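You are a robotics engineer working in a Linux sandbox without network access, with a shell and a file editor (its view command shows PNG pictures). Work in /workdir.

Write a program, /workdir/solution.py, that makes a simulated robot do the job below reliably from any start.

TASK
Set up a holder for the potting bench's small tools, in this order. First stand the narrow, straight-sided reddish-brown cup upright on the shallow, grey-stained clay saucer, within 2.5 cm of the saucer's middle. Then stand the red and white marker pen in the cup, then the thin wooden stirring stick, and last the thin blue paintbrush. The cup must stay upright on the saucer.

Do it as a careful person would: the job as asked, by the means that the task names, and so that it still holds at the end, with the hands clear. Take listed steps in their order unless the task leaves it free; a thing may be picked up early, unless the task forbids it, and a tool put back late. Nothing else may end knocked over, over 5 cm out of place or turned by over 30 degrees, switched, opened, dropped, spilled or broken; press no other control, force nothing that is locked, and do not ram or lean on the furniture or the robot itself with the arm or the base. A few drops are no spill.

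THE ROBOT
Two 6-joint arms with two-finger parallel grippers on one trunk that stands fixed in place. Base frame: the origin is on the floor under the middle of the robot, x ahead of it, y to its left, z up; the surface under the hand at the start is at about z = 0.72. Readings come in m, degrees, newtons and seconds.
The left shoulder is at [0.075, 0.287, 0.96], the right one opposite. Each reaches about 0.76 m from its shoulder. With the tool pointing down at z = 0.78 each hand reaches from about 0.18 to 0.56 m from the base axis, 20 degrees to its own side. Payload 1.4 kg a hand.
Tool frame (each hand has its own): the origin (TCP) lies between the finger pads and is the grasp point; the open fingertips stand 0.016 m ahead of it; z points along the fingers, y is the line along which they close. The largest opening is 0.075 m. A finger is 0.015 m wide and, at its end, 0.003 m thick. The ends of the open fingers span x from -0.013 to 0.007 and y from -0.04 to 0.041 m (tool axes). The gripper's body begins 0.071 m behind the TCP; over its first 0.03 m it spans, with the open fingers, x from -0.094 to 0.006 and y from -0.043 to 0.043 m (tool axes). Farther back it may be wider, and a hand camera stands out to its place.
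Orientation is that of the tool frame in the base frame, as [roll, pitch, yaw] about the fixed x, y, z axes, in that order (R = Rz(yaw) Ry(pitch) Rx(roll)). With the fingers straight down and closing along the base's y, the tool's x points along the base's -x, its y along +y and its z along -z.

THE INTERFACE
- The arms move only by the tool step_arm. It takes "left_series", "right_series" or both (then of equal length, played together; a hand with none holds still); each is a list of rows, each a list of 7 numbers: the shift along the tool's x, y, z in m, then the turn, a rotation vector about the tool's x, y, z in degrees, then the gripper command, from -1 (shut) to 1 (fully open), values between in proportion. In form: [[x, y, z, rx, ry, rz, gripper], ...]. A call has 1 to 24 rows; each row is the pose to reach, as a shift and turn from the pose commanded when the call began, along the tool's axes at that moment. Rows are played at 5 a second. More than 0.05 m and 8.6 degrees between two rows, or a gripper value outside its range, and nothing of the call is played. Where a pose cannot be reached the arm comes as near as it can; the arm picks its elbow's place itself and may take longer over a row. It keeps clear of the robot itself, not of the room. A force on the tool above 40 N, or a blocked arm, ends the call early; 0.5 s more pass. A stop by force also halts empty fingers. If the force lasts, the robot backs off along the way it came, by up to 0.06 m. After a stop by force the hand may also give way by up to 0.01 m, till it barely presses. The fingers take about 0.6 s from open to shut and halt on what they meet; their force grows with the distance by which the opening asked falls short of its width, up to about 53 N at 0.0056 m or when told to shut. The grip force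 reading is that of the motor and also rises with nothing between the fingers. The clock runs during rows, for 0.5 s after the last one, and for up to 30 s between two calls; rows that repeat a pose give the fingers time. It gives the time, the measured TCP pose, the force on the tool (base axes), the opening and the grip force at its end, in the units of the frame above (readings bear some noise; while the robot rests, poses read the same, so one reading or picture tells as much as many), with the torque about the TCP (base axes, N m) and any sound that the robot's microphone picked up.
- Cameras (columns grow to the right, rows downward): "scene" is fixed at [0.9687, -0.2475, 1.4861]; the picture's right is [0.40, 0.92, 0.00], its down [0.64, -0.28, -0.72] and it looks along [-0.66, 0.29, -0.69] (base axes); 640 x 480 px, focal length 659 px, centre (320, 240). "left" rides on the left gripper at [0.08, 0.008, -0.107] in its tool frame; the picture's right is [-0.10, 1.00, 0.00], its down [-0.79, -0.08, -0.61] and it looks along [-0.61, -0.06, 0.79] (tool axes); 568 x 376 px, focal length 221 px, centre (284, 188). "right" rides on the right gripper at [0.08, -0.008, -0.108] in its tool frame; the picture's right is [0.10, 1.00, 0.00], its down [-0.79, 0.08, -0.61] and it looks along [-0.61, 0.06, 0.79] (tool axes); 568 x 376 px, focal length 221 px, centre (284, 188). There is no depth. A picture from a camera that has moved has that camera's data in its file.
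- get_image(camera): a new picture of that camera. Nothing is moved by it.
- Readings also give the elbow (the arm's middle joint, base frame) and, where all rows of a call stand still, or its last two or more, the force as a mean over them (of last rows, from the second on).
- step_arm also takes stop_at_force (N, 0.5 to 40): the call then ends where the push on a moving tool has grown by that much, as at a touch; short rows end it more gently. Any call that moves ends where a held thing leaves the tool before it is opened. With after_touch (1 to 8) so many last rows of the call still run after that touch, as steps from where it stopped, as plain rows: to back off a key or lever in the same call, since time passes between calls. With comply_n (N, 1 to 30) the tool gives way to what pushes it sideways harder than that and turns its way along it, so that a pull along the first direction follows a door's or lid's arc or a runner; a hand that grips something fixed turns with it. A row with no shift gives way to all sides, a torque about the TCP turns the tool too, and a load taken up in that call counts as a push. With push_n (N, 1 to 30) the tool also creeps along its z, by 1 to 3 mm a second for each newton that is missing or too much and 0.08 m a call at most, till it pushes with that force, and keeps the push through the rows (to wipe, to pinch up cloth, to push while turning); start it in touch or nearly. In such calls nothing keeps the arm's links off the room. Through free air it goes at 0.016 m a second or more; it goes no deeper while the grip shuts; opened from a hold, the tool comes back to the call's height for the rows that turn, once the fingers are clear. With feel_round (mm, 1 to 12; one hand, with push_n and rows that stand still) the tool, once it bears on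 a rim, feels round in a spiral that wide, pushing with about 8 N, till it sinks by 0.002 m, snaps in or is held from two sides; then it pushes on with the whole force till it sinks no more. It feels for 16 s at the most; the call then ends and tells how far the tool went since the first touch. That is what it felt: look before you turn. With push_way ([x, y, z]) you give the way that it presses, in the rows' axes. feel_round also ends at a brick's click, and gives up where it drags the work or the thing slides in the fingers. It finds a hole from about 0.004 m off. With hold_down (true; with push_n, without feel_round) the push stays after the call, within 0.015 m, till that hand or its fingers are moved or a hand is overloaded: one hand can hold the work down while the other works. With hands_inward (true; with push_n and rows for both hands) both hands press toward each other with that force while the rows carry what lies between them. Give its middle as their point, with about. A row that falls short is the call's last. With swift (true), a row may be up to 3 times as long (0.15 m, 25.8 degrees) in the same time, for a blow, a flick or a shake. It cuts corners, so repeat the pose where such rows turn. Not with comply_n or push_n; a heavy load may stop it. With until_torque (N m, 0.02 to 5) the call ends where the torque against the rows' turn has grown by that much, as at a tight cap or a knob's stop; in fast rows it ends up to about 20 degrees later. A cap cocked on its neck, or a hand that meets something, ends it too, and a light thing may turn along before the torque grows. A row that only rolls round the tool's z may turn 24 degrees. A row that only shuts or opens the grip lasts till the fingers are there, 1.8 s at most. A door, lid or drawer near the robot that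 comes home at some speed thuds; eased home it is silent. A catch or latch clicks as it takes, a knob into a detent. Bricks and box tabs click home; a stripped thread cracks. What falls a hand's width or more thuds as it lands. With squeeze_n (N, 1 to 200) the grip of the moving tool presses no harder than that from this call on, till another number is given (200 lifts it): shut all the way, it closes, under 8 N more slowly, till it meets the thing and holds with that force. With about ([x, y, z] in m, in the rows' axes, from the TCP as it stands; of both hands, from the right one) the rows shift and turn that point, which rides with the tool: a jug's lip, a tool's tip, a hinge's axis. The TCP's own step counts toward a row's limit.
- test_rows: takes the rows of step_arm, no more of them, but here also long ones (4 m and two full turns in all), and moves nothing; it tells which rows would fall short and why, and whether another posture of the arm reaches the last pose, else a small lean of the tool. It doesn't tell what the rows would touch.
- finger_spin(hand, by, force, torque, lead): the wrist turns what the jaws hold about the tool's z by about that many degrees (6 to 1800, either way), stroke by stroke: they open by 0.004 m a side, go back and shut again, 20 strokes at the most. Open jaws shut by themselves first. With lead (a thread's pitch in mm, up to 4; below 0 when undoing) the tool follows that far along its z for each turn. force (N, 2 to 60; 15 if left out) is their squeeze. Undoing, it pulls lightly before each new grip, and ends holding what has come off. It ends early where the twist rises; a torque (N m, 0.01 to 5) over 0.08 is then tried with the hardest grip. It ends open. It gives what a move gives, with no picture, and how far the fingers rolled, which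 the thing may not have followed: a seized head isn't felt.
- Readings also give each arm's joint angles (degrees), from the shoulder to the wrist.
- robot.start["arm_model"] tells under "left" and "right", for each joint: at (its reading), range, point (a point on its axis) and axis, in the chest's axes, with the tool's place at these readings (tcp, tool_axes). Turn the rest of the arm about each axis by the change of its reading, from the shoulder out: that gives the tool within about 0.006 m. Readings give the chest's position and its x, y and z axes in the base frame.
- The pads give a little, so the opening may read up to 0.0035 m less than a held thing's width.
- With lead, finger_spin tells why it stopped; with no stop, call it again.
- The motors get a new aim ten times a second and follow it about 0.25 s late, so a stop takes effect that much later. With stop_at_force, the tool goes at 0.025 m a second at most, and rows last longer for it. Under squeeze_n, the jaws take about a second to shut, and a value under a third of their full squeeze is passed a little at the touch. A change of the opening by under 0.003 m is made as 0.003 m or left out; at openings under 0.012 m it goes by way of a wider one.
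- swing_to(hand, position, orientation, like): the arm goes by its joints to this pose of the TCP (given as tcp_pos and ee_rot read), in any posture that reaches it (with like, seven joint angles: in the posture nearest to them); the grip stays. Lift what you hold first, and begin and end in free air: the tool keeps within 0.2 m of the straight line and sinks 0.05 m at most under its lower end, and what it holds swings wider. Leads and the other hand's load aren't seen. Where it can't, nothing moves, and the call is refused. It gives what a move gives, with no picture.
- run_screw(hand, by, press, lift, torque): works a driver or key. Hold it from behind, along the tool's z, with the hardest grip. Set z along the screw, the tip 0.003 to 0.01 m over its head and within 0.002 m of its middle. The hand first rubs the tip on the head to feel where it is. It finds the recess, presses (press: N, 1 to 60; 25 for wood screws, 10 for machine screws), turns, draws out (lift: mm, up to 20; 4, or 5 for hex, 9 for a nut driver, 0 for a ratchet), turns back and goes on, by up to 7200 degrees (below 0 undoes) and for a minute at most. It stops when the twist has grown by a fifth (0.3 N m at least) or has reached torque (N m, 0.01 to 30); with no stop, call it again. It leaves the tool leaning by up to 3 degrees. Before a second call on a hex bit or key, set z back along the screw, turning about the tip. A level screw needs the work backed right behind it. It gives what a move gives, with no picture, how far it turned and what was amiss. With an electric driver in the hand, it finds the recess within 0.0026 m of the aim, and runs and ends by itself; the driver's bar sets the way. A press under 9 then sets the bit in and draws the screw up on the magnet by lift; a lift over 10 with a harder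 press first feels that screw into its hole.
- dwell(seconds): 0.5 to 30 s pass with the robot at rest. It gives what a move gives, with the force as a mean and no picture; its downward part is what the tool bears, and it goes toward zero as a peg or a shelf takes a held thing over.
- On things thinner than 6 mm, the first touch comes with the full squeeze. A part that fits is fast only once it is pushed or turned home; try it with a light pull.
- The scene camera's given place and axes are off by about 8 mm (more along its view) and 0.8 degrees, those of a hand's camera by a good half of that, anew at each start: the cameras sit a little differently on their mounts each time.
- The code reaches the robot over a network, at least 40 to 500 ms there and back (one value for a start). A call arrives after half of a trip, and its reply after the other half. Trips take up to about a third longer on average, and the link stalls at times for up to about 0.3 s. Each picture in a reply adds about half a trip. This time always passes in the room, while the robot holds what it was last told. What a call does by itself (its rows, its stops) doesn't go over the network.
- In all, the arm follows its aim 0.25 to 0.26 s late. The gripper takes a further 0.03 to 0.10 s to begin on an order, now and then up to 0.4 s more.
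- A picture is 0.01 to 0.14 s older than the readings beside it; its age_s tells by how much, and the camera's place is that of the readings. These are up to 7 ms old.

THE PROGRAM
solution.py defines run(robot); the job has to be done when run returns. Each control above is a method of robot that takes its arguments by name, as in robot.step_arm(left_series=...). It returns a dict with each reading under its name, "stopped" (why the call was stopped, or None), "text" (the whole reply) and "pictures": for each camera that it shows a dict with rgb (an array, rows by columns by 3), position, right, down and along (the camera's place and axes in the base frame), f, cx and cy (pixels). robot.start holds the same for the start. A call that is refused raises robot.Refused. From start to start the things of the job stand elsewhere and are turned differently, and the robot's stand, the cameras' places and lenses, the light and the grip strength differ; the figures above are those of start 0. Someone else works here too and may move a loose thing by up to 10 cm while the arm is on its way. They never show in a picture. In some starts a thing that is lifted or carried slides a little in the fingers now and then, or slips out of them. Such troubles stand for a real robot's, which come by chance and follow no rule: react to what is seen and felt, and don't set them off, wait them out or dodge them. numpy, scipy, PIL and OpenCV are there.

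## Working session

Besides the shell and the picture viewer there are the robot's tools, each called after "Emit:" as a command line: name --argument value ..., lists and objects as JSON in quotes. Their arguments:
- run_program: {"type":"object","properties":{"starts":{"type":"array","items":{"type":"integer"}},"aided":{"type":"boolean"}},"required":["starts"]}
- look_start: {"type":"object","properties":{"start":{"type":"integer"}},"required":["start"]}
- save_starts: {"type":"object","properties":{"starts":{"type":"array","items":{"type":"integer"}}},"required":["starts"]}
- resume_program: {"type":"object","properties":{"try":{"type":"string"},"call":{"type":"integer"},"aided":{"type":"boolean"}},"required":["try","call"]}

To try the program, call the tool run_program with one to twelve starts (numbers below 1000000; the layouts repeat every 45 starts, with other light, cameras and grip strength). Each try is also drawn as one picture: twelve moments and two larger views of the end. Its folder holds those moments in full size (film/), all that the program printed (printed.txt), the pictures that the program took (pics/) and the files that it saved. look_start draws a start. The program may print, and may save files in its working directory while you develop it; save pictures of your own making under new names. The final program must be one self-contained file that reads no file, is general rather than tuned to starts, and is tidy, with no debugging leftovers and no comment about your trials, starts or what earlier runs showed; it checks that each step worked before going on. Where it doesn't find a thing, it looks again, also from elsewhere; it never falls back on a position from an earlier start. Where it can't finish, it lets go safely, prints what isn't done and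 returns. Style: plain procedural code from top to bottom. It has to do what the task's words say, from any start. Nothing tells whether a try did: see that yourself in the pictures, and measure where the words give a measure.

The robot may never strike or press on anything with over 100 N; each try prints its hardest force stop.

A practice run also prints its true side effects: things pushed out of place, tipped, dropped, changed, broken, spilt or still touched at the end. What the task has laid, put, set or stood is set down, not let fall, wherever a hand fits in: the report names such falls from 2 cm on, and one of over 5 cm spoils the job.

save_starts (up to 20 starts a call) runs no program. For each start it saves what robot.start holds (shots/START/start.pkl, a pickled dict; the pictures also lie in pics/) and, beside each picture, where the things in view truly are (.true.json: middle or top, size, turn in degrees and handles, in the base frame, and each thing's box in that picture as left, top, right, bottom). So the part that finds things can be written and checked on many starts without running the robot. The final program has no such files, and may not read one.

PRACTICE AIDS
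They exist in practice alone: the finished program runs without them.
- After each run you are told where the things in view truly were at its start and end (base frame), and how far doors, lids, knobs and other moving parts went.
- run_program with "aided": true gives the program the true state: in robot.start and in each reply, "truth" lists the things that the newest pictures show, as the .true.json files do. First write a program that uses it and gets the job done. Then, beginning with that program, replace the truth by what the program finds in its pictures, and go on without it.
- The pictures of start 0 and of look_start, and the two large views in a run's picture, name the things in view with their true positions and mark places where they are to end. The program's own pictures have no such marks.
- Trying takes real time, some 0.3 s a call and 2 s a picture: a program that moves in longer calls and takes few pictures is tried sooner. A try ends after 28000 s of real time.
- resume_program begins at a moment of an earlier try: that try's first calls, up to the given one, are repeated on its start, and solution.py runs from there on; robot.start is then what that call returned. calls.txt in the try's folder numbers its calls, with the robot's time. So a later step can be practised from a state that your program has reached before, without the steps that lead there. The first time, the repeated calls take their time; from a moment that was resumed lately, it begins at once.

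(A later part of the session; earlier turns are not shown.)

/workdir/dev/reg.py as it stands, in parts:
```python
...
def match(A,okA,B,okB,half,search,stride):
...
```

```bash
cd /workdir; cat > dev/brief.sh <<'EOF'
#!/bin/bash
# brief.sh run from to : dev.txt between two call numbers, without survey noise
awk -v a=$2 -v b=$3 'match($0,/\[[0-9]+\]/){n=substr($0,RSTART+1,RLENGTH-2)+0} n>=a&&n<=b' /workdir/runs/$1/dev.txt | grep -vE "${4:-^NOTHING}" | sed -E 's/^ +//; s/ +/ /g; s/\[ /[/g; s/ [0-9.]+s$//' | awk '{k=$1 $2 $3 $4; if($2=="fit"&&k==p)next; p=k; print}' | cut -c1-150
EOF
chmod +x dev/brief.sh; dev/brief.sh 009_start109 33 49 'view' | grep -v "in cup\|propped"; dev/brief.sh 009_start109 75 97 'view|fit (marker|stick|brush)'
```

```text
[33] fit saucer standing q0.83 tot7.26 c[504.3 -53. 730. ] az0 el90 err[-8.7 -3. 0. ] tilt 0/0
[33] fit cup standing q0.78 tot8.60 c[691.3 -27.9 760. ] az0 el90 err[-9.7 -2.9 0. ] tilt 0/0
[33] fit cup lying q0.43 tot2.89 c[700.5 -28.6 750. ] az175 el0 err[-0.5 -3.6 -10. ] tilt 90/0
[33] fit marker lying q0.78 tot7.72 c[410.5 -171.5 729. ] az-168 el0 err[-7.5 -1.5 0. ] tilt 90/0
[33] fit stick lying q0.67 tot6.20 c[605.7 131.1 724. ] az-45 el0 err[-9.3 -3.9 0. ] tilt 90/90
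[33] fit brush lying q0.76 tot6.46 c[343. -4.1 724.5] az53 el0 err[-6. -3.1 -0.5] tilt 90/0
PLAN cup to saucer right side1 flipFalse v-0.25 s60 tilt34 spin19 goal104[]
[36] t=110 at right [691.3 -27.9 860. ] q[24 67 42 14 -4 5] err[-0.2 0.3 3.1] 0.4deg F[-9.1 -4. 0.3] w74.9
[38] fit cup standing q0.71 tot1.19 c[691.3 -27.9 760. ] az0 el90 err[-9.7 -2.9 0. ] tilt 0/0
[40] t=116 at right [691.3 -27.9 825. ] q[24 71 44 7 -4 6] err[1.5 0.5 -0.7] 0.5deg F[9. 2.6 -2.5] w74.9
[42] fit cup standing q0.69 tot1.06 c[691.6 -27.3 760. ] az0 el90 err[-9.4 -2.3 0. ] tilt 0/0
[43] t=120 at right [691.6 -27.3 778. ] q[24 75 44 2 -4 6] err[1.3 -0.2 5. ] 0.7deg F[-7.3 -3.1 2.4] w74.9
[44] grip right 0 -> 58.5 20.5N
TRUTH [45] stick cup moved 28 to [0.689, -0.029, 0.785] tilt 3
[45] t=125 at right [691.6 -27.3 830. ] q[24 72 44 10 -4 6] err[-8.5 -4.4 -20.4] 2.8deg F[-0.6 -0.7 -3.6] w58.5
goal 104[]
[46] t=129 at left [290. 300. 1000.] q[0 1 98 80 3 -1] err[-0.1 0.4 -2.4] 1.0deg F[-2.8 -0.3 -1.6] w74.9
TRUTH [47] stick cup moved 52 to [0.643, -0.026, 0.76] tilt 0
STOPPED 47 stopped in row 7 (right hand): the held thing left the tool; the commanded pose is now the measured one
Interrupted: the right arm stopped: stopped in row 7 (right hand): the held thing left the tool; the commanded pose is now the measured one.
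[49] t=139 at right [290. -300. 1000.] q[0 0 99 79 0 2] err[-1.4 0.4 -0.4] 0.6deg F[3. 0.4 1.2] w0.0
[76] t=203 at right [290. -300. 1000.] q[0 2 98 80 0 3] err[-0.2 0. -1.9] 0.8deg F[-6. 2. -2.9] w74.9
[77] fit saucer standing q0.83 tot6.54 c[504.3 -53. 730. ] az0 el90 err[-8.7 -3. 0. ] tilt 0/0
[77] fit cup standing q0.80 tot9.08 c[634.4 -28.7 760. ] az0 el90 err[-8.6 -2.7 0. ] tilt 0/0
[77] fit cup lying q0.38 tot2.74 c[643.2 -27.8 750. ] az174 el0 err[0.2 -1.8 -10. ] tilt 90/0
[77] fit cup propped q0.81 tot8.83 c[634.8 -28.4 759.3] az-119 el90 err[-8.2 -2.4 -0.7] tilt 0/0
PLAN cup to saucer left side1 flipFalse v-0.08 s60 tilt39 spin-34 goal66[]
[79] t=230 at left [634.4 -28.7 860. ] q[-30 62 51 15 -1 2] err[-1.6 -0.5 -1.8] 0.4deg F[3. 0.3 0.8] w74.9
[81] fit cup standing q0.68 tot1.19 c[634.7 -28.7 760. ] az0 el90 err[-8.3 -2.7 0. ] tilt 0/0
[82] t=233 at left [634.7 -28.7 825. ] q[-30 65 53 10 -1 2] err[-0.7 1.7 -1.3] 0.4deg F[0.5 0.3 1.9] w74.9
[84] fit cup standing q0.66 tot1.06 c[634.4 -29. 760. ] az0 el90 err[-8.6 -3. 0. ] tilt 0/0
[85] t=238 at left [634.4 -29. 778. ] q[-30 69 55 3 -1 1] err[-1.2 2.6 -2.2] 0.5deg F[-2.9 1.6 1.9] w74.9
[86] grip left 0 -> 58.8 20.9N
TRUTH [87] stick cup moved 32 to [0.634, -0.022, 0.79] tilt 2
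Interrupted: something is in the way of the left hand.
TRUTH [88] stick cup moved 48 to [0.643, -0.026, 0.837] tilt 0
[88] t=246 at left [634.4 -28.7 860. ] q[-30 63 49 16 -1 1] err[-1.9 2. -5.8] 1.1deg F[7.3 -4.2 -2.2] w58.8
goal 60[435.2 234.9]
TRUTH [89] stick cup moved 174 to [0.581, 0.136, 0.818] tilt 2
TRUTH [90] stick cup moved 170 to [0.447, 0.239, 0.802] tilt 0
[90] t=253 at left [433. 236.1 815.3] q[-3 16 143 -27 -17 16] err[2.8 1.2 1.7] 0.5deg F[2.8 -1. -3.9] w58.8
TRUTH [91] stick cup moved 29 to [0.444, 0.239, 0.773] tilt 1
[91] t=256 at left [433. 236.1 787.3] q[-3 23 145 -36 -17 16] err[-0.6 0. -0.6] 0.2deg F[0.6 0.6 1.4] w58.8
TRUTH [92] stick cup moved 13 to [0.444, 0.239, 0.76] tilt 1
[92] t=257 at left [433. 236.1 774.3] q[-3 26 145 -39 -17 16] err[-0.6 1. -0.2] 0.4deg F[-2.1 -0.8 1.6] w58.8
[93] t=259 at left [432.4 237.1 772.1] q[-3 26 144 -40 -18 16] err[1.1 -0.2 1.3] 0.3deg F[-2.7 0.3 5.6] w58.8
TRUTH [94] stick cup moved 61855 to [-0.007, -11.306, -60.006] tilt 99
[94] grip left 75 -> 74.6 0.1N
[95] t=264 at left [433. 236.1 855.3] q[-3 7 140 -16 -18 16] err[2.1 0.2 1.8] 0.3deg F[1.8 0.4 -2.6] w74.6
[97] fit cup standing q0.06 tot0.05 c[423.6 233.2 760. ] az0 el90 err[430.6 11539.2 60766. ] tilt 0/99
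Interrupted: the cup is not to be seen where it should be.
```

```bash
cd /workdir; dev/brief.sh 009_start103 33 46 'view|fit (marker|stick|brush)'; dev/brief.sh 009_start103 73 92 'view|fit (marker|stick|brush)'
```

```text
[33] t=74 at right [290. -300. 1000.] q[4 -2 104 75 -1 2] err[-1. 0.3 -2.5] 0.7deg F[-3.2 -0.6 -3.1] w75.0
lens [-0.8 1.5 -3. ]
lens [0.5 3.3 -5.5]
scene [-30.3 0.8 -18.1] [-0.04, 0.31, -3.34]
[34] fit saucer standing q0.87 tot6.98 c[524.1 72.4 730. ] az0 el90 err[8.1 -19.6 0. ] tilt 0/0
[34] fit cup standing q0.76 tot7.26 c[703.5 -40.7 760. ] az0 el90 err[1.5 -27.7 0. ] tilt 0/0
[34] fit cup lying q0.42 tot2.54 c[713. -43. 750.] az174 el0 err[11. -30. -10.] tilt 90/0
[34] fit cup propped q0.41 tot2.51 c[699.9 -41.1 761.4] az177 el-28 err[-2.1 -28.1 1.4] tilt 62/0
PLAN cup to saucer right side1 flipFalse v-0.34 s60 tilt33 spin22 goal131[]
[36] t=113 at right [703.5 -40.7 860. ] q[25 67 42 9 -1 -2] err[2.1 1.7 4.9] 0.7deg F[7.2 3.4 0.9] w75.0
[38] fit cup standing q0.50 tot0.94 c[703.6 -42. 760. ] az0 el90 err[1.6 -29. 0. ] tilt 0/0
[39] t=117 at right [703.6 -42. 825. ] q[25 70 44 4 -1 -2] err[0.1 -2. 1.7] 0.3deg F[1.4 0.3 2.7] w75.0
[41] fit cup standing q0.29 tot0.50 c[702.6 -39.6 760. ] az0 el90 err[0.6 -26.6 0. ] tilt 0/0
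[42] t=122 at right [702.6 -39.6 778. ] q[25 76 45 -1 -1 -2] err[-0.6 0.5 0.7] 0.3deg F[-5.8 -2.6 1.4] w75.0
[43] grip right 0 -> 58.3 17.9N
STOPPED 44 stopped in row 10 (right hand): the held thing left the tool; the commanded pose is now the measured one
Interrupted: the right arm stopped: stopped in row 10 (right hand): the held thing left the tool; the commanded pose is now the measured one.
[46] grip right 36 -> 36.4 0.0N
[73] t=195 at right [372.7 -255.9 1005.9] q[-2 -7 108 56 8 69] err[0.2 -0.3 2.1] 0.4deg F[4.7 1.4 2.6] w75.0
[76] t=204 at right [253.3 -326.5 975.9] q[9 -41 135 52 -9 -38] err[0.1 0.6 1.2] 0.6deg F[0. -0.1 1.7] w75.0
[78] t=208 at right [290. -300. 1000.] q[3 0 99 78 -1 -3] err[-0.8 -0.1 -3.3] 1.1deg F[-3.1 0. -2.3] w75.0
[79] fit saucer standing q0.89 tot7.17 c[523.8 72.6 730. ] az0 el90 err[7.8 -19.4 0. ] tilt 0/0
[79] fit cup standing q0.76 tot8.51 c[692. -40.6 760. ] az0 el90 err[1. -27.6 0. ] tilt 0/0
[79] fit cup lying q0.43 tot2.49 c[702.5 -42.6 750. ] az170 el0 err[11.5 -29.6 -10. ] tilt 90/0
[79] fit cup propped q0.58 tot5.17 c[691.5 -40.4 759.8] az177 el-85 err[0.5 -27.4 -0.2] tilt 5/0
PLAN cup to saucer right side1 flipFalse v-0.90 s60 tilt33 spin46 goal145[]
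[81] t=236 at right [692. -40.6 860. ] q[21 68 40 14 22 -17] err[-2.5 -0.3 0.7] 0.4deg F[-7.9 -3.6 1.2] w75.0
[83] fit cup standing q0.41 tot0.80 c[692.2 -42. 760. ] az0 el90 err[1.2 -29. 0. ] tilt 0/0
[84] t=240 at right [692.2 -42. 825. ] q[21 72 40 9 22 -18] err[0.6 -0.6 1.1] 0.2deg F[-7.7 -3. 0.6] w75.0
[86] fit cup standing q0.32 tot0.45 c[694.4 -42.3 760. ] az0 el90 err[3.4 -29.3 0. ] tilt 0/0
[87] t=245 at right [694.4 -42.3 778. ] q[20 78 40 4 22 -18] err[0.3 -0.3 -1. ] 0.1deg F[-8.2 -3.3 1.6] w75.0
[88] grip right 0 -> 57.5 17.7N
TRUTH [89] stick cup moved 29 to [0.682, -0.019, 0.787] tilt 3
Interrupted: something is in the way of the right hand.
TRUTH [90] stick cup moved 43 to [0.682, -0.015, 0.83] tilt 2
[90] t=253 at right [692. -40.6 860. ] q[21 70 37 15 22 -18] err[-4.7 -0.9 -12.3] 1.7deg F[1.3 0.3 -4.5] w57.5
goal 77[600. -118.1]
TRUTH [91] stick cup moved 53 to [0.656, -0.048, 0.798] tilt 7
TRUTH [92] stick cup moved 71 to [0.604, -0.096, 0.797] tilt 0
[92] t=261 at right [600.8 -118.3 816.4] q[29 47 93 -14 -33 22] err[-2.3 0.7 -3. ] 1.0deg F[4.9 2.2 -2.4] w57.5
```

```bash
cd /workdir; dev/brief.sh 009_start103 0 34 'fit| at ' ; dev/brief.sh 009_start103 92 260 'view|fit (marker|stick|brush)| at (left|right) \[[2-4][0-9.]+ +-?[0-9.]+ +(9[4-9][0-9]|10[0-9][0-9])|cup lying'
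```

```text
[7] view left exact=True n=901 [-1.3 -7.6 20.7] [-0.3 -6.1 2.5] news [-1.3 -7.6 20.7]
[9] view left exact=True n=630 [-1.8 -29. 6.1] [-3.2 -4.5 2.3] news [-2.8 -18.4 -9.7]
[11] view left exact=True n=609 [-11.2 -32.9 13. ] [-4.8 -3.3 2.3] news [-12.9 -8.9 0.6]
[13] view left exact=True n=511 [0.6 -20.6 10.9] [-2.2 -5.3 2. ] news [-3.3 6. -3.8]
[15] view left exact=True n=369 [-1.9 -5. 14.9] [1. -5.6 2. ] news [-9.7 8. 2.8]
[18] view left exact=True n=543 [-4.8 -13.9 18.6] [-1.2 -6.3 2.4] news [-8.3 -4. 4.7]
[21] view right exact=True n=410 [-0.6 -17.5 2.1] [1.6 3.7 -1.3] news [-0.6 -17.5 2.1]
[23] view right exact=True n=246 [4.6 -23.7 7. ] [-2.4 3.2 -1.6] news [-2.3 -8.2 4.2]
[25] view right exact=True n=690 [5.1 -25.2 -2.4] [-2.4 2.8 -0.9] news [-0.5 -4.9 -2.8]
[27] view right exact=True n=468 [7.9 -17.7 5.8] [-1.1 4. -1.1] news [7.7 9.3 4.4]
[29] view right exact=True n=320 [8. -12.4 7.7] [1.9 3.9 -1.1] news [13.2 1.9 3.7]
[32] view right exact=True n=278 [-0.5 -17.7 -3.9] [1. 3.2 -0.6] news [3.3 -3.7 -5.8]
lens [-0.8 1.5 -3. ]
lens [0.5 3.3 -5.5]
scene [-30.3 0.8 -18.1] [-0.04, 0.31, -3.34]
[7] view left exact=True n=823 [17.3 -17.8 8.2] [-0.6 -6.1 -1.1] news [17.3 -17.8 8.2]
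[9] view left exact=True n=732 [5.2 -26.4 -4.9] [-3.4 -4.4 -1.2] news [-1.1 -2. -3.5]
[11] view left exact=True n=659 [1.7 -28.6 3.3] [-5. -3.2 -1.2] news [-3.2 -1. 0.2]
[13] view left exact=True n=502 [9. -26. 0.8] [-2.5 -5.1 -1.5] news [-2.8 0.4 -1. ]
[15] view left exact=True n=373 [19.2 -12.5 3.5] [0.6 -5.6 -1.6] news [0.2 0.3 1.5]
[18] view left exact=True n=597 [19.3 -17.2 6.8] [-1.5 -6.3 -1.2] news [0.2 -2.1 1.3]
[21] view right exact=True n=561 [-9.3 -10.4 -7.8] [1.5 3.9 -4.7] news [-9.3 -10.4 -7.8]
[23] view right exact=True n=363 [6.7 -18.4 -6.1] [-2.4 3.3 -5. ] news [6.4 -6.7 -1.7]
[25] view right exact=True n=877 [8.1 -21. -12.6] [-2.5 3. -4.4] news [1.4 -3.7 -3.6]
[27] view right exact=True n=709 [2.3 -23.2 -7.9] [-1.1 4. -4.7] news [-1.9 0.8 2.9]
[29] view right exact=True n=650 [-7.9 -9.8 -6.7] [1.8 3.9 -4.6] news [-1. 4.3 1. ]
[32] view right exact=True n=468 [-8.3 -7.7 -12.1] [0.9 3.3 -4.1] news [1.1 2.4 -2.1]
PLAN cup to saucer right side1 flipFalse v-0.34 s60 tilt33 spin22 goal131[]
TRUTH [92] stick cup moved 71 to [0.604, -0.096, 0.797] tilt 0
[92] t=261 at right [600.8 -118.3 816.4] q[29 47 93 -14 -33 22] err[-2.3 0.7 -3. ] 1.0deg F[4.9 2.2 -2.4] w57.5
TRUTH [93] stick cup moved 21 to [0.606, -0.095, 0.776] tilt 1
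[93] t=263 at right [600.8 -118.3 788.4] q[29 50 93 -18 -33 22] err[-0.8 0.6 2. ] 0.4deg F[-2.3 -2.1 0.5] w57.5
TRUTH [94] stick cup moved 14 to [0.607, -0.096, 0.762] tilt 0
[94] t=265 at right [600.8 -118.3 775.4] q[29 52 93 -19 -34 22] err[-0.4 -0.1 1.4] 0.1deg F[-4.2 -2. 0.1] w57.5
[95] t=266 at right [600.4 -118.4 774.8] q[29 52 93 -20 -33 22] err[-0.7 -0.1 -1. ] 0.2deg F[0.7 0. 2.1] w57.5
[96] grip right 75 -> 75.0 0.1N
[97] t=272 at right [600.8 -118.3 856.4] q[29 42 91 -7 -33 22] err[-1.5 -1.4 -5.3] 0.4deg F[0.9 -0.6 -2.3] w75.0
[99] fit cup standing q0.46 tot0.84 c[603.6 -119.2 760. ] az0 el90 err[-2.4 -23.2 0. ] tilt 0/0
[100] t=277 at right [290. -300. 1000.] q[3 -1 100 77 -1 -2] err[0.2 0.4 -0.5] 0.4deg F[3.5 0.9 0.9] w75.0
[115] t=312 at left [290. 300. 1000.] q[3 2 99 86 0 1] err[0.2 -0.5 -3.6] 1.0deg F[-2.6 -0.7 -2.2] w75.0
[116] t=315 at right [393.8 -265.4 977.2] q[10 7 97 57 5 -32] err[1. 0.1 -2.7] 0.3deg F[-2.5 -1.1 -0.8] w75.0
[122] t=328 at right [452.5 -112.2 976.1] q[27 26 73 63 -10 62] err[-0.7 -0.1 -2.1] 0.4deg F[-4.8 -1.8 -3.3] w75.0
[124] t=333 at right [290. -300. 1000.] q[3 -1 99 78 -1 -3] err[-0.9 -0.3 0.6] 0.1deg F[2.6 1.3 0.1] w75.0
[125] fit saucer standing q0.81 tot6.95 c[523.8 72.5 730. ] az0 el90 err[7.8 -19.5 0. ] tilt 0/0
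[125] fit cup standing q0.73 tot5.43 c[604.8 -118.5 760. ] az0 el90 err[-1.2 -22.5 0. ] tilt 0/0
[125] fit cup propped q0.50 tot2.89 c[602.7 -117.6 761.1] az179 el-85 err[-3.3 -21.6 1.1] tilt 5/0
PLAN cup to saucer left side1 flipFalse v-0.24 s60 tilt35 spin-38 goal84[]
[127] t=357 at left [604.8 -118.5 860. ] q[-35 67 45 19 0 1] err[-2.8 0.5 -2.2] 0.6deg F[4.5 -4. 0. ] w75.0
[129] fit cup standing q0.61 tot1.10 c[604.9 -119.2 760. ] az0 el90 err[-1.1 -23.2 0. ] tilt 0/0
[133] t=365 at left [604.9 -119.2 860. ] q[-36 67 45 19 0 1] err[-3.4 2.1 -8.1] 1.0deg F[-1.4 0.9 -0.7] w75.0
[137] t=372 at left [604.9 -119.2 825. ] q[-36 69 48 13 0 1] err[-1.8 1.8 -5.2] 0.4deg F[3.3 -1.5 -2.9] w75.0
[139] fit cup standing q0.47 tot0.84 c[603.9 -119.5 760. ] az0 el90 err[-2.1 -23.5 0. ] tilt 0/0
[143] t=379 at left [603.9 -119.5 825. ] q[-36 69 48 14 0 1] err[-2.8 2.6 -7.2] 1.1deg F[-1.3 2. -0.7] w75.0
[144] t=383 at left [603.9 -119.5 778. ] q[-36 74 49 8 0 1] err[-2.6 2. -2.8] 0.9deg F[-6.1 4.5 1.8] w75.0
[145] grip left 0 -> 57.8 17.6N
TRUTH [146] stick cup moved 30 to [0.595, -0.089, 0.787] tilt 3
Interrupted: something is in the way of the left hand.
TRUTH [147] stick cup moved 39 to [0.598, -0.093, 0.826] tilt 2
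[147] t=391 at left [604.8 -118.5 860. ] q[-36 67 45 20 0 1] err[-7.9 4.5 -15.6] 2.8deg F[-0.2 1.1 -2.6] w57.8
goal 37[420.3 224.6]
TRUTH [148] stick cup moved 210 to [0.556, 0.112, 0.806] tilt 5
TRUTH [149] stick cup moved 198 to [0.406, 0.241, 0.803] tilt 4
[149] t=400 at left [420.1 224.9 817.4] q[6 18 139 -10 -43 41] err[4.2 4.8 0.9] 1.0deg F[3.1 -0.3 -3.6] w57.8
TRUTH [150] stick cup moved 31 to [0.402, 0.24, 0.772] tilt 5
[150] t=402 at left [420.1 224.9 789.4] q[5 25 141 -19 -43 41] err[-0.4 2. -2.9] 0.7deg F[0.5 1.6 0.7] w57.8
[151] t=404 at left [420.1 224.9 776.4] q[5 28 141 -23 -43 41] err[0.1 0.7 -1.2] 0.2deg F[-0.5 0.2 1.2] w57.8
[152] t=405 at left [420.3 225.6 773.2] q[6 29 140 -22 -45 41] err[4.1 -1.5 1. ] 1.3deg F[-2.9 -1.6 4.5] w57.8
[153] grip left 75 -> 74.7 0.1N
[154] t=411 at left [420.1 224.9 857.4] q[6 11 136 1 -44 41] err[3.1 2.5 1.2] 0.8deg F[0.2 -0.9 -1.1] w74.7
[156] fit cup standing q0.72 tot1.12 c[421. 221.4 760. ] az0 el90 err[16. -14.6 0. ] tilt 0/0
[157] t=417 at left [290. 300. 1000.] q[3 1 97 87 0 2] err[-1.9 2.7 5.4] 0.4deg F[0.7 0.7 -1.2] w74.7
[167] t=438 at left [413.2 292.1 1001.1] q[10 9 91 71 -5 -68] err[3.3 2.7 3.8] 0.6deg F[4.1 0. 1.8] w74.7
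[172] t=450 at left [290. 300. 1000.] q[3 3 98 86 0 2] err[-1.6 0.3 -3.1] 1.4deg F[-2.8 -1. -0.5] w74.7
[173] fit saucer standing q0.91 tot4.84 c[524. 72.9 730. ] az0 el90 err[8. -19.1 0. ] tilt 0/0
[173] fit cup standing q0.82 tot5.44 c[421.2 220.6 760. ] az0 el90 err[16.2 -15.4 0. ] tilt 0/0
[173] fit cup propped q0.54 tot2.79 c[422.4 213.7 763.4] az103 el78 err[17.4 -22.3 3.4] tilt 12/0
PLAN cup to saucer left side1 flipFalse v-0.00 s60 tilt58 spin42 goal64[]
[174] t=468 at left [421.2 220.6 860. ] q[-17 18 113 37 28 -56] err[-1. -0.9 -3.6] 0.5deg F[-0.8 0.3 1.4] w74.7
[176] fit cup standing q0.81 tot1.20 c[421.4 219. 760. ] az0 el90 err[16.4 -17. 0. ] tilt 0/0
[177] t=472 at left [421.4 219. 825. ] q[-17 22 116 30 28 -56] err[1. -0.3 -0.1] 0.2deg F[0.3 0.2 1.8] w74.7
[179] fit cup standing q0.56 tot1.09 c[421.2 220.4 760. ] az0 el90 err[16.2 -15.6 0. ] tilt 0/0
[180] t=477 at left [421.2 220.4 778. ] q[-17 29 120 19 28 -56] err[0.5 -0.3 -1. ] 0.4deg F[-0.3 -0.1 1.8] w74.7
[181] grip left 0 -> 58.1 18.4N
TRUTH [182] stick cup moved 51 to [0.401, 0.237, 0.811] tilt 1
[182] t=482 at left [421.2 220.4 830. ] q[-17 22 117 31 28 -56] err[-3.4 1. -3.4] 0.4deg F[-1. 0.6 -4.5] w58.1
goal 64[]
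TRUTH [183] stick cup moved 83 to [0.439, 0.184, 0.76] tilt 0
STOPPED 183 stopped in row 12 (left hand): the held thing left the tool; the commanded pose is now the measured one
Interrupted: the left arm stopped: stopped in row 12 (left hand): the held thing left the tool; the commanded pose is now the measured one.
[185] t=491 at left [290. 300. 1000.] q[3 1 98 86 0 1] err[1. -0.6 3.7] 1.1deg F[-0.3 -1.4 -3.2] w0.0
[198] t=520 at left [290. 300. 1000.] q[3 3 98 86 0 2] err[0.2 2.3 -2.9] 1.4deg F[-4.1 -1. -3.5] w74.4
[199] fit saucer standing q0.86 tot4.65 c[523.8 72.7 730. ] az0 el90 err[7.8 -19.3 0. ] tilt 0/0
[199] fit cup standing q0.78 tot4.93 c[452.4 166.3 760. ] az0 el90 err[14.4 -17.7 0. ] tilt 0/0
[199] fit cup propped q0.73 tot4.24 c[451.3 164.4 759.3] az58 el86 err[13.3 -19.6 -0.7] tilt 4/0
PLAN cup to saucer left side1 flipFalse v-0.00 s60 tilt57 spin-58 goal64[]
[200] t=536 at left [452.4 166.3 860. ] q[-12 24 107 31 -23 40] err[-1.1 -4.6 -1.5] 0.9deg F[-0.4 1.3 1.2] w74.4
[202] fit cup standing q0.76 tot1.24 c[452.4 166.4 760. ] az0 el90 err[14.4 -17.6 0. ] tilt 0/0
[204] t=542 at left [452.4 166.4 825. ] q[-11 27 110 23 -23 40] err[1.4 -2.3 0.3] 0.2deg F[2.5 -1.6 -1.2] w74.4
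[206] fit cup standing q0.75 tot1.17 c[453. 166.6 760. ] az0 el90 err[15. -17.4 0. ] tilt 0/0
[207] t=547 at left [453. 166.6 778. ] q[-11 34 113 15 -23 40] err[0.3 -1.3 -0. ] 0.4deg F[-0.9 -1.1 1.6] w74.4
[208] grip left 0 -> 57.8 18.0N
TRUTH [209] stick cup moved 50 to [0.433, 0.185, 0.81] tilt 1
[209] t=552 at left [453. 166.6 830. ] q[-11 27 110 25 -23 40] err[-5.4 1.3 -3.9] 1.3deg F[0.1 -0.1 -3.9] w57.8
goal 64[]
TRUTH [210] stick cup moved 119 to [0.508, 0.093, 0.81] tilt 1
[210] t=556 at left [524.4 72.4 826.1] q[-24 42 87 25 0 0] err[-3.5 -0.3 -1. ] 0.6deg F[-5.8 2.8 -1.9] w57.8
Interrupted: there is no free way for the right hand.
goal 41[336.6 151.7]
TRUTH [211] stick cup moved 199 to [0.323, 0.165, 0.799] tilt 0
[211] t=565 at left [337. 151.3 816.1] q[-21 8 142 6 -14 23] err[0.5 1.6 -1.5] 0.1deg F[3. -1.6 -2.3] w57.8
TRUTH [212] stick cup moved 29 to [0.323, 0.166, 0.77] tilt 0
[212] t=568 at left [337. 151.3 788.1] q[-21 14 144 -2 -14 23] err[-0.5 1.5 -2.3] 0.3deg F[0.7 1.4 1. ] w57.8
[213] t=569 at left [337. 151.3 775.1] q[-21 17 144 -5 -14 23] err[0.9 -0.4 0.3] 0.2deg F[-0.4 1.6 2.1] w57.8
[214] t=571 at left [337.9 150.9 773.4] q[-21 17 144 -5 -14 23] err[0.5 0.4 1.9] 0.1deg F[-3.2 2.2 8.4] w57.8
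[215] grip left 75 -> 74.8 0.0N
[216] t=576 at left [337. 151.3 856.1] q[-21 0 138 18 -14 23] err[0.1 1.5 0.3] 0.4deg F[-0.1 -1.1 -2. ] w74.8
[218] fit cup standing q0.84 tot1.34 c[338.3 153.1 760. ] az0 el90 err[14.3 -10.9 0. ] tilt 0/0
[219] t=582 at left [290. 300. 1000.] q[3 2 99 86 0 2] err[-1.8 3.7 -3.3] 0.8deg F[-3.5 0. -2.5] w74.8
[221] t=586 at left [351.9 257.4 1002.5] q[-4 -14 114 58 -12 45] err[-2.3 1.9 2.4] 1.0deg F[2.6 0.7 2.1] w74.8
[234] t=616 at left [290. 300. 1000.] q[2 2 99 86 1 2] err[-2.3 0.3 -2.8] 1.7deg F[-3.7 -0.3 -2.3] w74.8
[235] fit saucer standing q0.85 tot4.83 c[523.9 72.8 730. ] az0 el90 err[7.9 -19.2 0. ] tilt 0/0
[235] fit cup standing q0.85 tot4.91 c[338.4 153.1 760. ] az0 el90 err[14.4 -10.9 0. ] tilt 0/0
[235] fit cup propped q0.71 tot3.86 c[340. 150.1 758.7] az121 el86 err[16. -13.9 -1.3] tilt 4/0
PLAN cup to saucer left side1 flipFalse v-0.00 s52 tilt60 spin-95 goal65[]
[237] t=633 at left [338.4 153.1 852.4] q[-17 13 121 44 -30 74] err[-1.1 -1.1 -0.7] 0.7deg F[0.3 -0.4 1.2] w74.8
[239] fit cup standing q0.84 tot1.43 c[338.4 153.3 760. ] az0 el90 err[14.4 -10.7 0. ] tilt 0/0
[240] t=636 at left [338.4 153.3 817.4] q[-17 18 125 36 -30 75] err[0.1 -1.1 -0.6] 0.3deg F[0.2 -0.2 1.4] w74.8
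[242] fit cup standing q0.85 tot1.42 c[338.3 153.5 760. ] az0 el90 err[14.3 -10.5 0. ] tilt 0/0
[243] t=642 at left [338.3 153.5 770.4] q[-17 26 128 26 -30 75] err[1.6 -0.9 0. ] 0.3deg F[-0.4 -0.7 1.7] w74.8
[244] grip left 0 -> 58.0 17.8N
TRUTH [245] stick cup moved 13 to [0.321, 0.165, 0.773] tilt 3
[245] t=647 at left [338.3 153.5 822.4] q[-17 17 125 38 -29 75] err[-2.2 1.3 -1.1] 0.7deg F[0.2 -0.2 -4. ] w58.0
goal 65[]
TRUTH [246] stick cup moved 104 to [0.422, 0.14, 0.773] tilt 3
TRUTH [247] stick cup moved 74 to [0.485, 0.101, 0.771] tilt 22
TRUTH [247] clay saucer moved 53 to [0.565, 0.071, 0.73] tilt 0
[247] t=655 at left [524.6 72.5 818.6] q[-24 44 83 30 0 0] err[-12.6 1.7 -4. ] 2.5deg F[-6.2 3. -0.9] w58.0
[250] t=673 at right [412.4 -26.1 782.5] q[55 38 113 4 -52 91] err[0.2 -0.7 -0.8] 0.4deg F[-1.9 -0.8 2.3] w75.0
[253] fit saucer standing q0.17 tot0.30 c[528.4 81.3 730. ] az0 el90 err[-36.6 10.3 0. ] tilt 0/0
[253] fit cup held q0.27 tot0.39 c[503. 78. 760.4] az-30 el86 err[18. -23. -10.6] tilt 4/22
load foot[53.2 -0.5 79.8] axis[-53.3 -0.7 -84.6]
goal 65[]
goal 65[]
Interrupted: there is no room for the right hand.
Interrupted: there is no room for the right hand.
Interrupted: there is no room for the right hand.
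Interrupted: there is no room for the right hand.
Interrupted: there is no room for the right hand.
Interrupted: there is no room for the right hand.
Interrupted: there is no room for the right hand.
Interrupted: there is no room for the right hand.
Not in place: cup, marker, stick, brush.
END calls 253 sim 673s real 1310s cpu 168s peak 286MB
```

```bash
cd /workdir && wc -l src/* && cat src/00_head.py src/10_pics.py
```

```text
  139 src/00_head.py
   89 src/10_pics.py
  154 src/20_bench.py
  231 src/30_things.py
  116 src/40_room.py
  109 src/50_motion.py
  228 src/60_plan.py
  280 src/70_job.py
 1346 total
"""Stand the cup on the saucer, then the marker, the stick and the brush in the cup.

The bench's texture serves as a map: every hand picture is matched to it, which gives the
true pose of that hand whatever its motors read. Things are found by fitting their outlines
to the pictures, and every grasp and path is chosen among sampled ones for reach and room.
A thing's pose is its foot (the middle of one end) and its axis. Units are m and rad.
"""
from itertools import combinations, product
from types import SimpleNamespace as Record

import cv2
import numpy as np
from scipy import ndimage
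from scipy.linalg import block_diag
from scipy.optimize import least_squares
from scipy.spatial import ConvexHull
from scipy.spatial.distance import cdist
from scipy.spatial.transform import Rotation

BENCH = 0.72
UP = np.array([0.0, 0.0, 1.0])
HANDS = ("left", "right")
OTHER = {"left": "right", "right": "left"}
DEG = np.pi / 180
RNG = np.random.default_rng(0)


# ---------------------------------------------------------------- geometry and kinematics

ARM_BASE = {"left": np.array([0.06, 0.3, 0.96]), "right": np.array([0.06, -0.3, 0.96])}
SHOULDER, UPPER_ARM, FOREARM, FOREARM_KINK, WRIST_LINK = 0.02, 0.264, 0.2522, 13.76 * DEG, 0.074
WRIST_TO_TCP = np.array([0.044, 0.0, 0.1663])
JOINT_LOW = np.array([-148, -88, 26, -88, -82, -118]) * DEG
JOINT_HIGH = np.array([148, 118, 175, 88, 82, 118]) * DEG
FULL_OPENING = 0.075


def dot(a, b):
    return np.einsum("...i,...i->...", a, b)


def norm(v):
    return np.sqrt(dot(v, v))


def unit(v):
    return v / np.maximum(norm(v), 1e-9)[..., None]


def turn(rotvec):
    return Rotation.from_rotvec(rotvec).as_matrix()


def rotvec(R):
    return Rotation.from_matrix(R).as_rotvec()


def apply(R, v):
    return np.einsum("...ij,...j->...i", R, v)


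def in_batches(function, rows, size):
    return np.concatenate([function(rows[i:i + size]) for i in range(0, max(len(rows), 1), size)])


def heading(angle):
    """The level unit vector at that azimuth."""
    return np.stack([np.cos(angle), np.sin(angle), np.zeros_like(angle)], -1)


def azimuth(v):
    return np.arctan2(v[..., 1], v[..., 0])


def triad(first, second):
    """Axes, as columns: along the first direction, toward the second one, and across both."""
    third = unit(np.cross(first, second))
    return np.stack(np.broadcast_arrays(first, np.cross(third, first), third), -1)


def forward(hand, q):
    """TCP position, tool axes, and the shoulder, elbow, fourth joint, wrist and fifth axis."""
    q1, q2, q3, q4, q5, q6 = (q[..., i, None] for i in range(6))
    out, side = heading(q1[..., 0]), heading(q1[..., 0] + np.pi / 2)

    def link(angle):
        return np.sin(angle) * out + np.cos(angle) * UP

    pitch = q2 + q3 + q4
    shoulder = ARM_BASE[hand] + SHOULDER * out
    elbow = shoulder + UPPER_ARM * link(q2)
    fourth = elbow + FOREARM * link(q2 + q3 - FOREARM_KINK)
    wrist = fourth + WRIST_LINK * link(pitch)
    z = np.cos(q5) * link(pitch) + np.sin(q5) * side
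    fifth_axis = link(pitch + np.pi / 2)
    x = np.cos(q6) * fifth_axis + np.sin(q6) * np.cross(z, fifth_axis)
    R = np.stack([x, np.cross(z, x), z], -1)
    return wrist + R @ WRIST_TO_TCP, R, (shoulder, elbow, fourth, wrist, fifth_axis)


def inverse(hand, p, R):
    """Elbow-up joint angles. Out of reach, the third one falls below its range."""
    wrist = p - R @ WRIST_TO_TCP - ARM_BASE[hand]
    q1 = azimuth(wrist)
    out, side = heading(q1), heading(q1 + np.pi / 2)
    x, z = R[..., 0], R[..., 2]
    q5 = np.arcsin(np.clip(dot(z, side), -1, 1))
    pitch = np.arctan2(dot(z, out), z[..., 2]) % (2 * np.pi)
    fifth_axis = np.cos(pitch)[..., None] * out - np.sin(pitch)[..., None] * UP
    q6 = np.arctan2(dot(x, np.cross(z, fifth_axis)), dot(x, fifth_axis))
    far = dot(wrist, out) - SHOULDER - WRIST_LINK * np.sin(pitch)
    high = wrist[..., 2] - WRIST_LINK * np.cos(pitch)
    cosine = (far**2 + high**2 - UPPER_ARM**2 - FOREARM**2) / (2 * UPPER_ARM * FOREARM)
    bend = np.arccos(np.clip(cosine, -1, 1))
    q2 = np.arctan2(far, high) - np.arctan2(FOREARM * np.sin(bend), UPPER_ARM + FOREARM * np.cos(bend))
    q3 = bend + FOREARM_KINK
    return np.stack([q1, q2, q3, pitch - q2 - q3, q5, q6], -1)


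def joint_room(q):
    return np.minimum(q - JOINT_LOW, JOINT_HIGH - q).min(-1)


def pose_gap(pose, start):
    """Shift and rotation vector, in base axes, from one pose to another."""
    return np.concatenate([pose[0] - start[0], rotvec(pose[1] @ np.swapaxes(start[1], -1, -2))], -1)


def displaced(pose, gap):
    return pose[0] + gap[..., :3], turn(gap[..., 3:]) @ pose[1]


def raised(pose, height):
    return pose[0] + height * UP, pose[1]


def jacobian(hand, q):
    pose = forward(hand, q)
    return np.stack([pose_gap(forward(hand, q + step), pose) for step in 1e-5 * np.eye(6)], -1) / 1e-5
# ---------------------------------------------------------------- pictures

RED, CLAY, WOOD, BLUE, WHITE, LIGHT = range(6)
HUES = ((0, 16, 0.45), (-32, 24, 0.25), (-81, 43, 0.18), (120, 35, 0.25))  # hue, half width, full chroma
GRIPPER_IN_PICTURE = np.array([(208, 140), (246, 140), (240, 250), (328, 250), (322, 140), (360, 140), (475, 255), (455, 376),
                               (113, 376), (93, 255)])


def project(camera, points):
    seen = (points - camera.t) @ camera.R
    return camera.centre + camera.f * seen[..., :2] / np.maximum(seen[..., 2:], 1e-4)


def back_project(camera, pixels, height=BENCH):
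    """Where the pixels' rays meet a level plane; rays that miss it end far away."""
    flat = (pixels - camera.centre) / camera.f
    rays = np.concatenate([flat, np.ones_like(flat[..., :1])], -1) @ camera.R.T
    return camera.t + rays * (height - camera.t[2]) / np.minimum(rays[..., 2:], -1e-3)


def shifted(camera, change):
    """The camera moved by a shift and a rotation vector."""
    return Record(t=camera.t + change[:3], R=turn(change[3:6]) @ camera.R, f=camera.f, centre=camera.centre)


def in_work_area(points):
    return (points[..., 0] > 0.1) & (points[..., 0] < 0.9) & (np.abs(points[..., 1]) < 0.7)


def to_bytes(values):
    return np.clip(100 * values + 150.5, 0, 255).astype(np.uint8)


def from_bytes(values):
    return (values.astype(np.float32) - 150) / 100


def make_view(name, picture):
    """A picture as colour maps, white-balanced on the bench, with the pose of its camera."""
    axes = np.stack([picture["right"], picture["down"], picture["along"]], 1)
    view = Record(name=name, t=np.array(picture["position"], float), R=Rotation.from_matrix(axes).as_matrix(),
                  f=picture["f"], centre=np.array([picture["cx"], picture["cy"]]) - 0.5)
    rgb = cv2.GaussianBlur(picture["rgb"].astype(np.float32), (0, 0), 0.5) + 8
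    rows, columns = view.shape = rgb.shape[:2]
    unhidden = np.ones(view.shape, np.uint8)
    if name in HANDS:
        cv2.fillPoly(unhidden, [GRIPPER_IN_PICTURE], 0)
    grey = rgb.mean(2)
    colour = np.log(np.dstack([rgb[..., 0] / rgb[..., 1], rgb[..., 2] / rgb[..., 1], grey]))
    u, v = np.meshgrid(np.arange(0, columns, 3), np.arange(0, rows, 3))
    middling = (grey[v, u] > 100) & (grey[v, u] < 215)
    bench = middling & (unhidden[v, u] > 0) & in_work_area(back_project(view, np.dstack([u, v])))
    sample = colour[v, u][bench if bench.sum() > 220 else grey[v, u] >= np.median(grey)]
    white = np.median(sample, 0)
    off_white = norm(sample[:, :2] - white[:2])
    colour -= np.median(sample[off_white <= np.median(off_white)], 0)
    a, b, light = np.moveaxis(colour, -1, 0)
    hue, chroma = np.degrees(np.arctan2(b, a)), np.hypot(a, b)
    maps = [np.clip(2 - 2 * np.abs(hue - middle) / half, 0, 1) * np.clip((chroma - 0.04) / full, 0, 1)
            for middle, half, full in HUES]
    maps[WOOD] *= np.clip(3 + 4 * light, 0, 1)
    maps += [np.clip(light / 0.35, 0, 1) * np.clip(2 - chroma / 0.17, 0, 1), light]
    view.maps = np.array([[to_bytes(cv2.GaussianBlur(m, (0, 0), blur) if blur else m) for m in maps] for blur in range(3)])
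    colour = cv2.GaussianBlur(colour, (0, 0), 0.9)
    plain = (norm(colour[..., :2]) < 0.11) & (colour[..., 2] > -0.65) & (grey < 240) & (unhidden > 0)
    view.bench_coloured = cv2.morphologyEx(plain.astype(np.uint8), cv2.MORPH_CLOSE, np.ones((3, 3), np.uint8))
    return view


def read_maps(view, pixels, channel, blur):
    """The colour maps at those pixels, one channel for each column; NaN outside the picture."""
    rows, columns = view.shape
    u, v = pixels[..., 0].astype(np.float32), pixels[..., 1].astype(np.float32)
    values = cv2.remap(view.maps[blur].reshape(-1, columns), u, v + channel * rows, cv2.INTER_LINEAR)
    return np.where((u >= 0) & (u <= columns - 1) & (v >= 0) & (v <= rows - 1), from_bytes(values), np.nan)


def climb(score, x, spread, blurs, tries=200):
    """Maximise score(candidates, blur) by sampling ever closer round the best ones."""
    spread = np.diag(np.square(spread))
    for blur in blurs:
        candidates = RNG.multivariate_normal(x, spread, tries, method="cholesky")
        candidates[0] = x
        best = candidates[np.argsort(-score(candidates, blur))[:max(10, tries // 40)]]
        x = np.average(best, 0, 0.75 ** np.arange(len(best)))
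        spread = 0.2 * spread + 0.7 * np.cov(best.T)
    return x, score(x[None], 0)[0]
```

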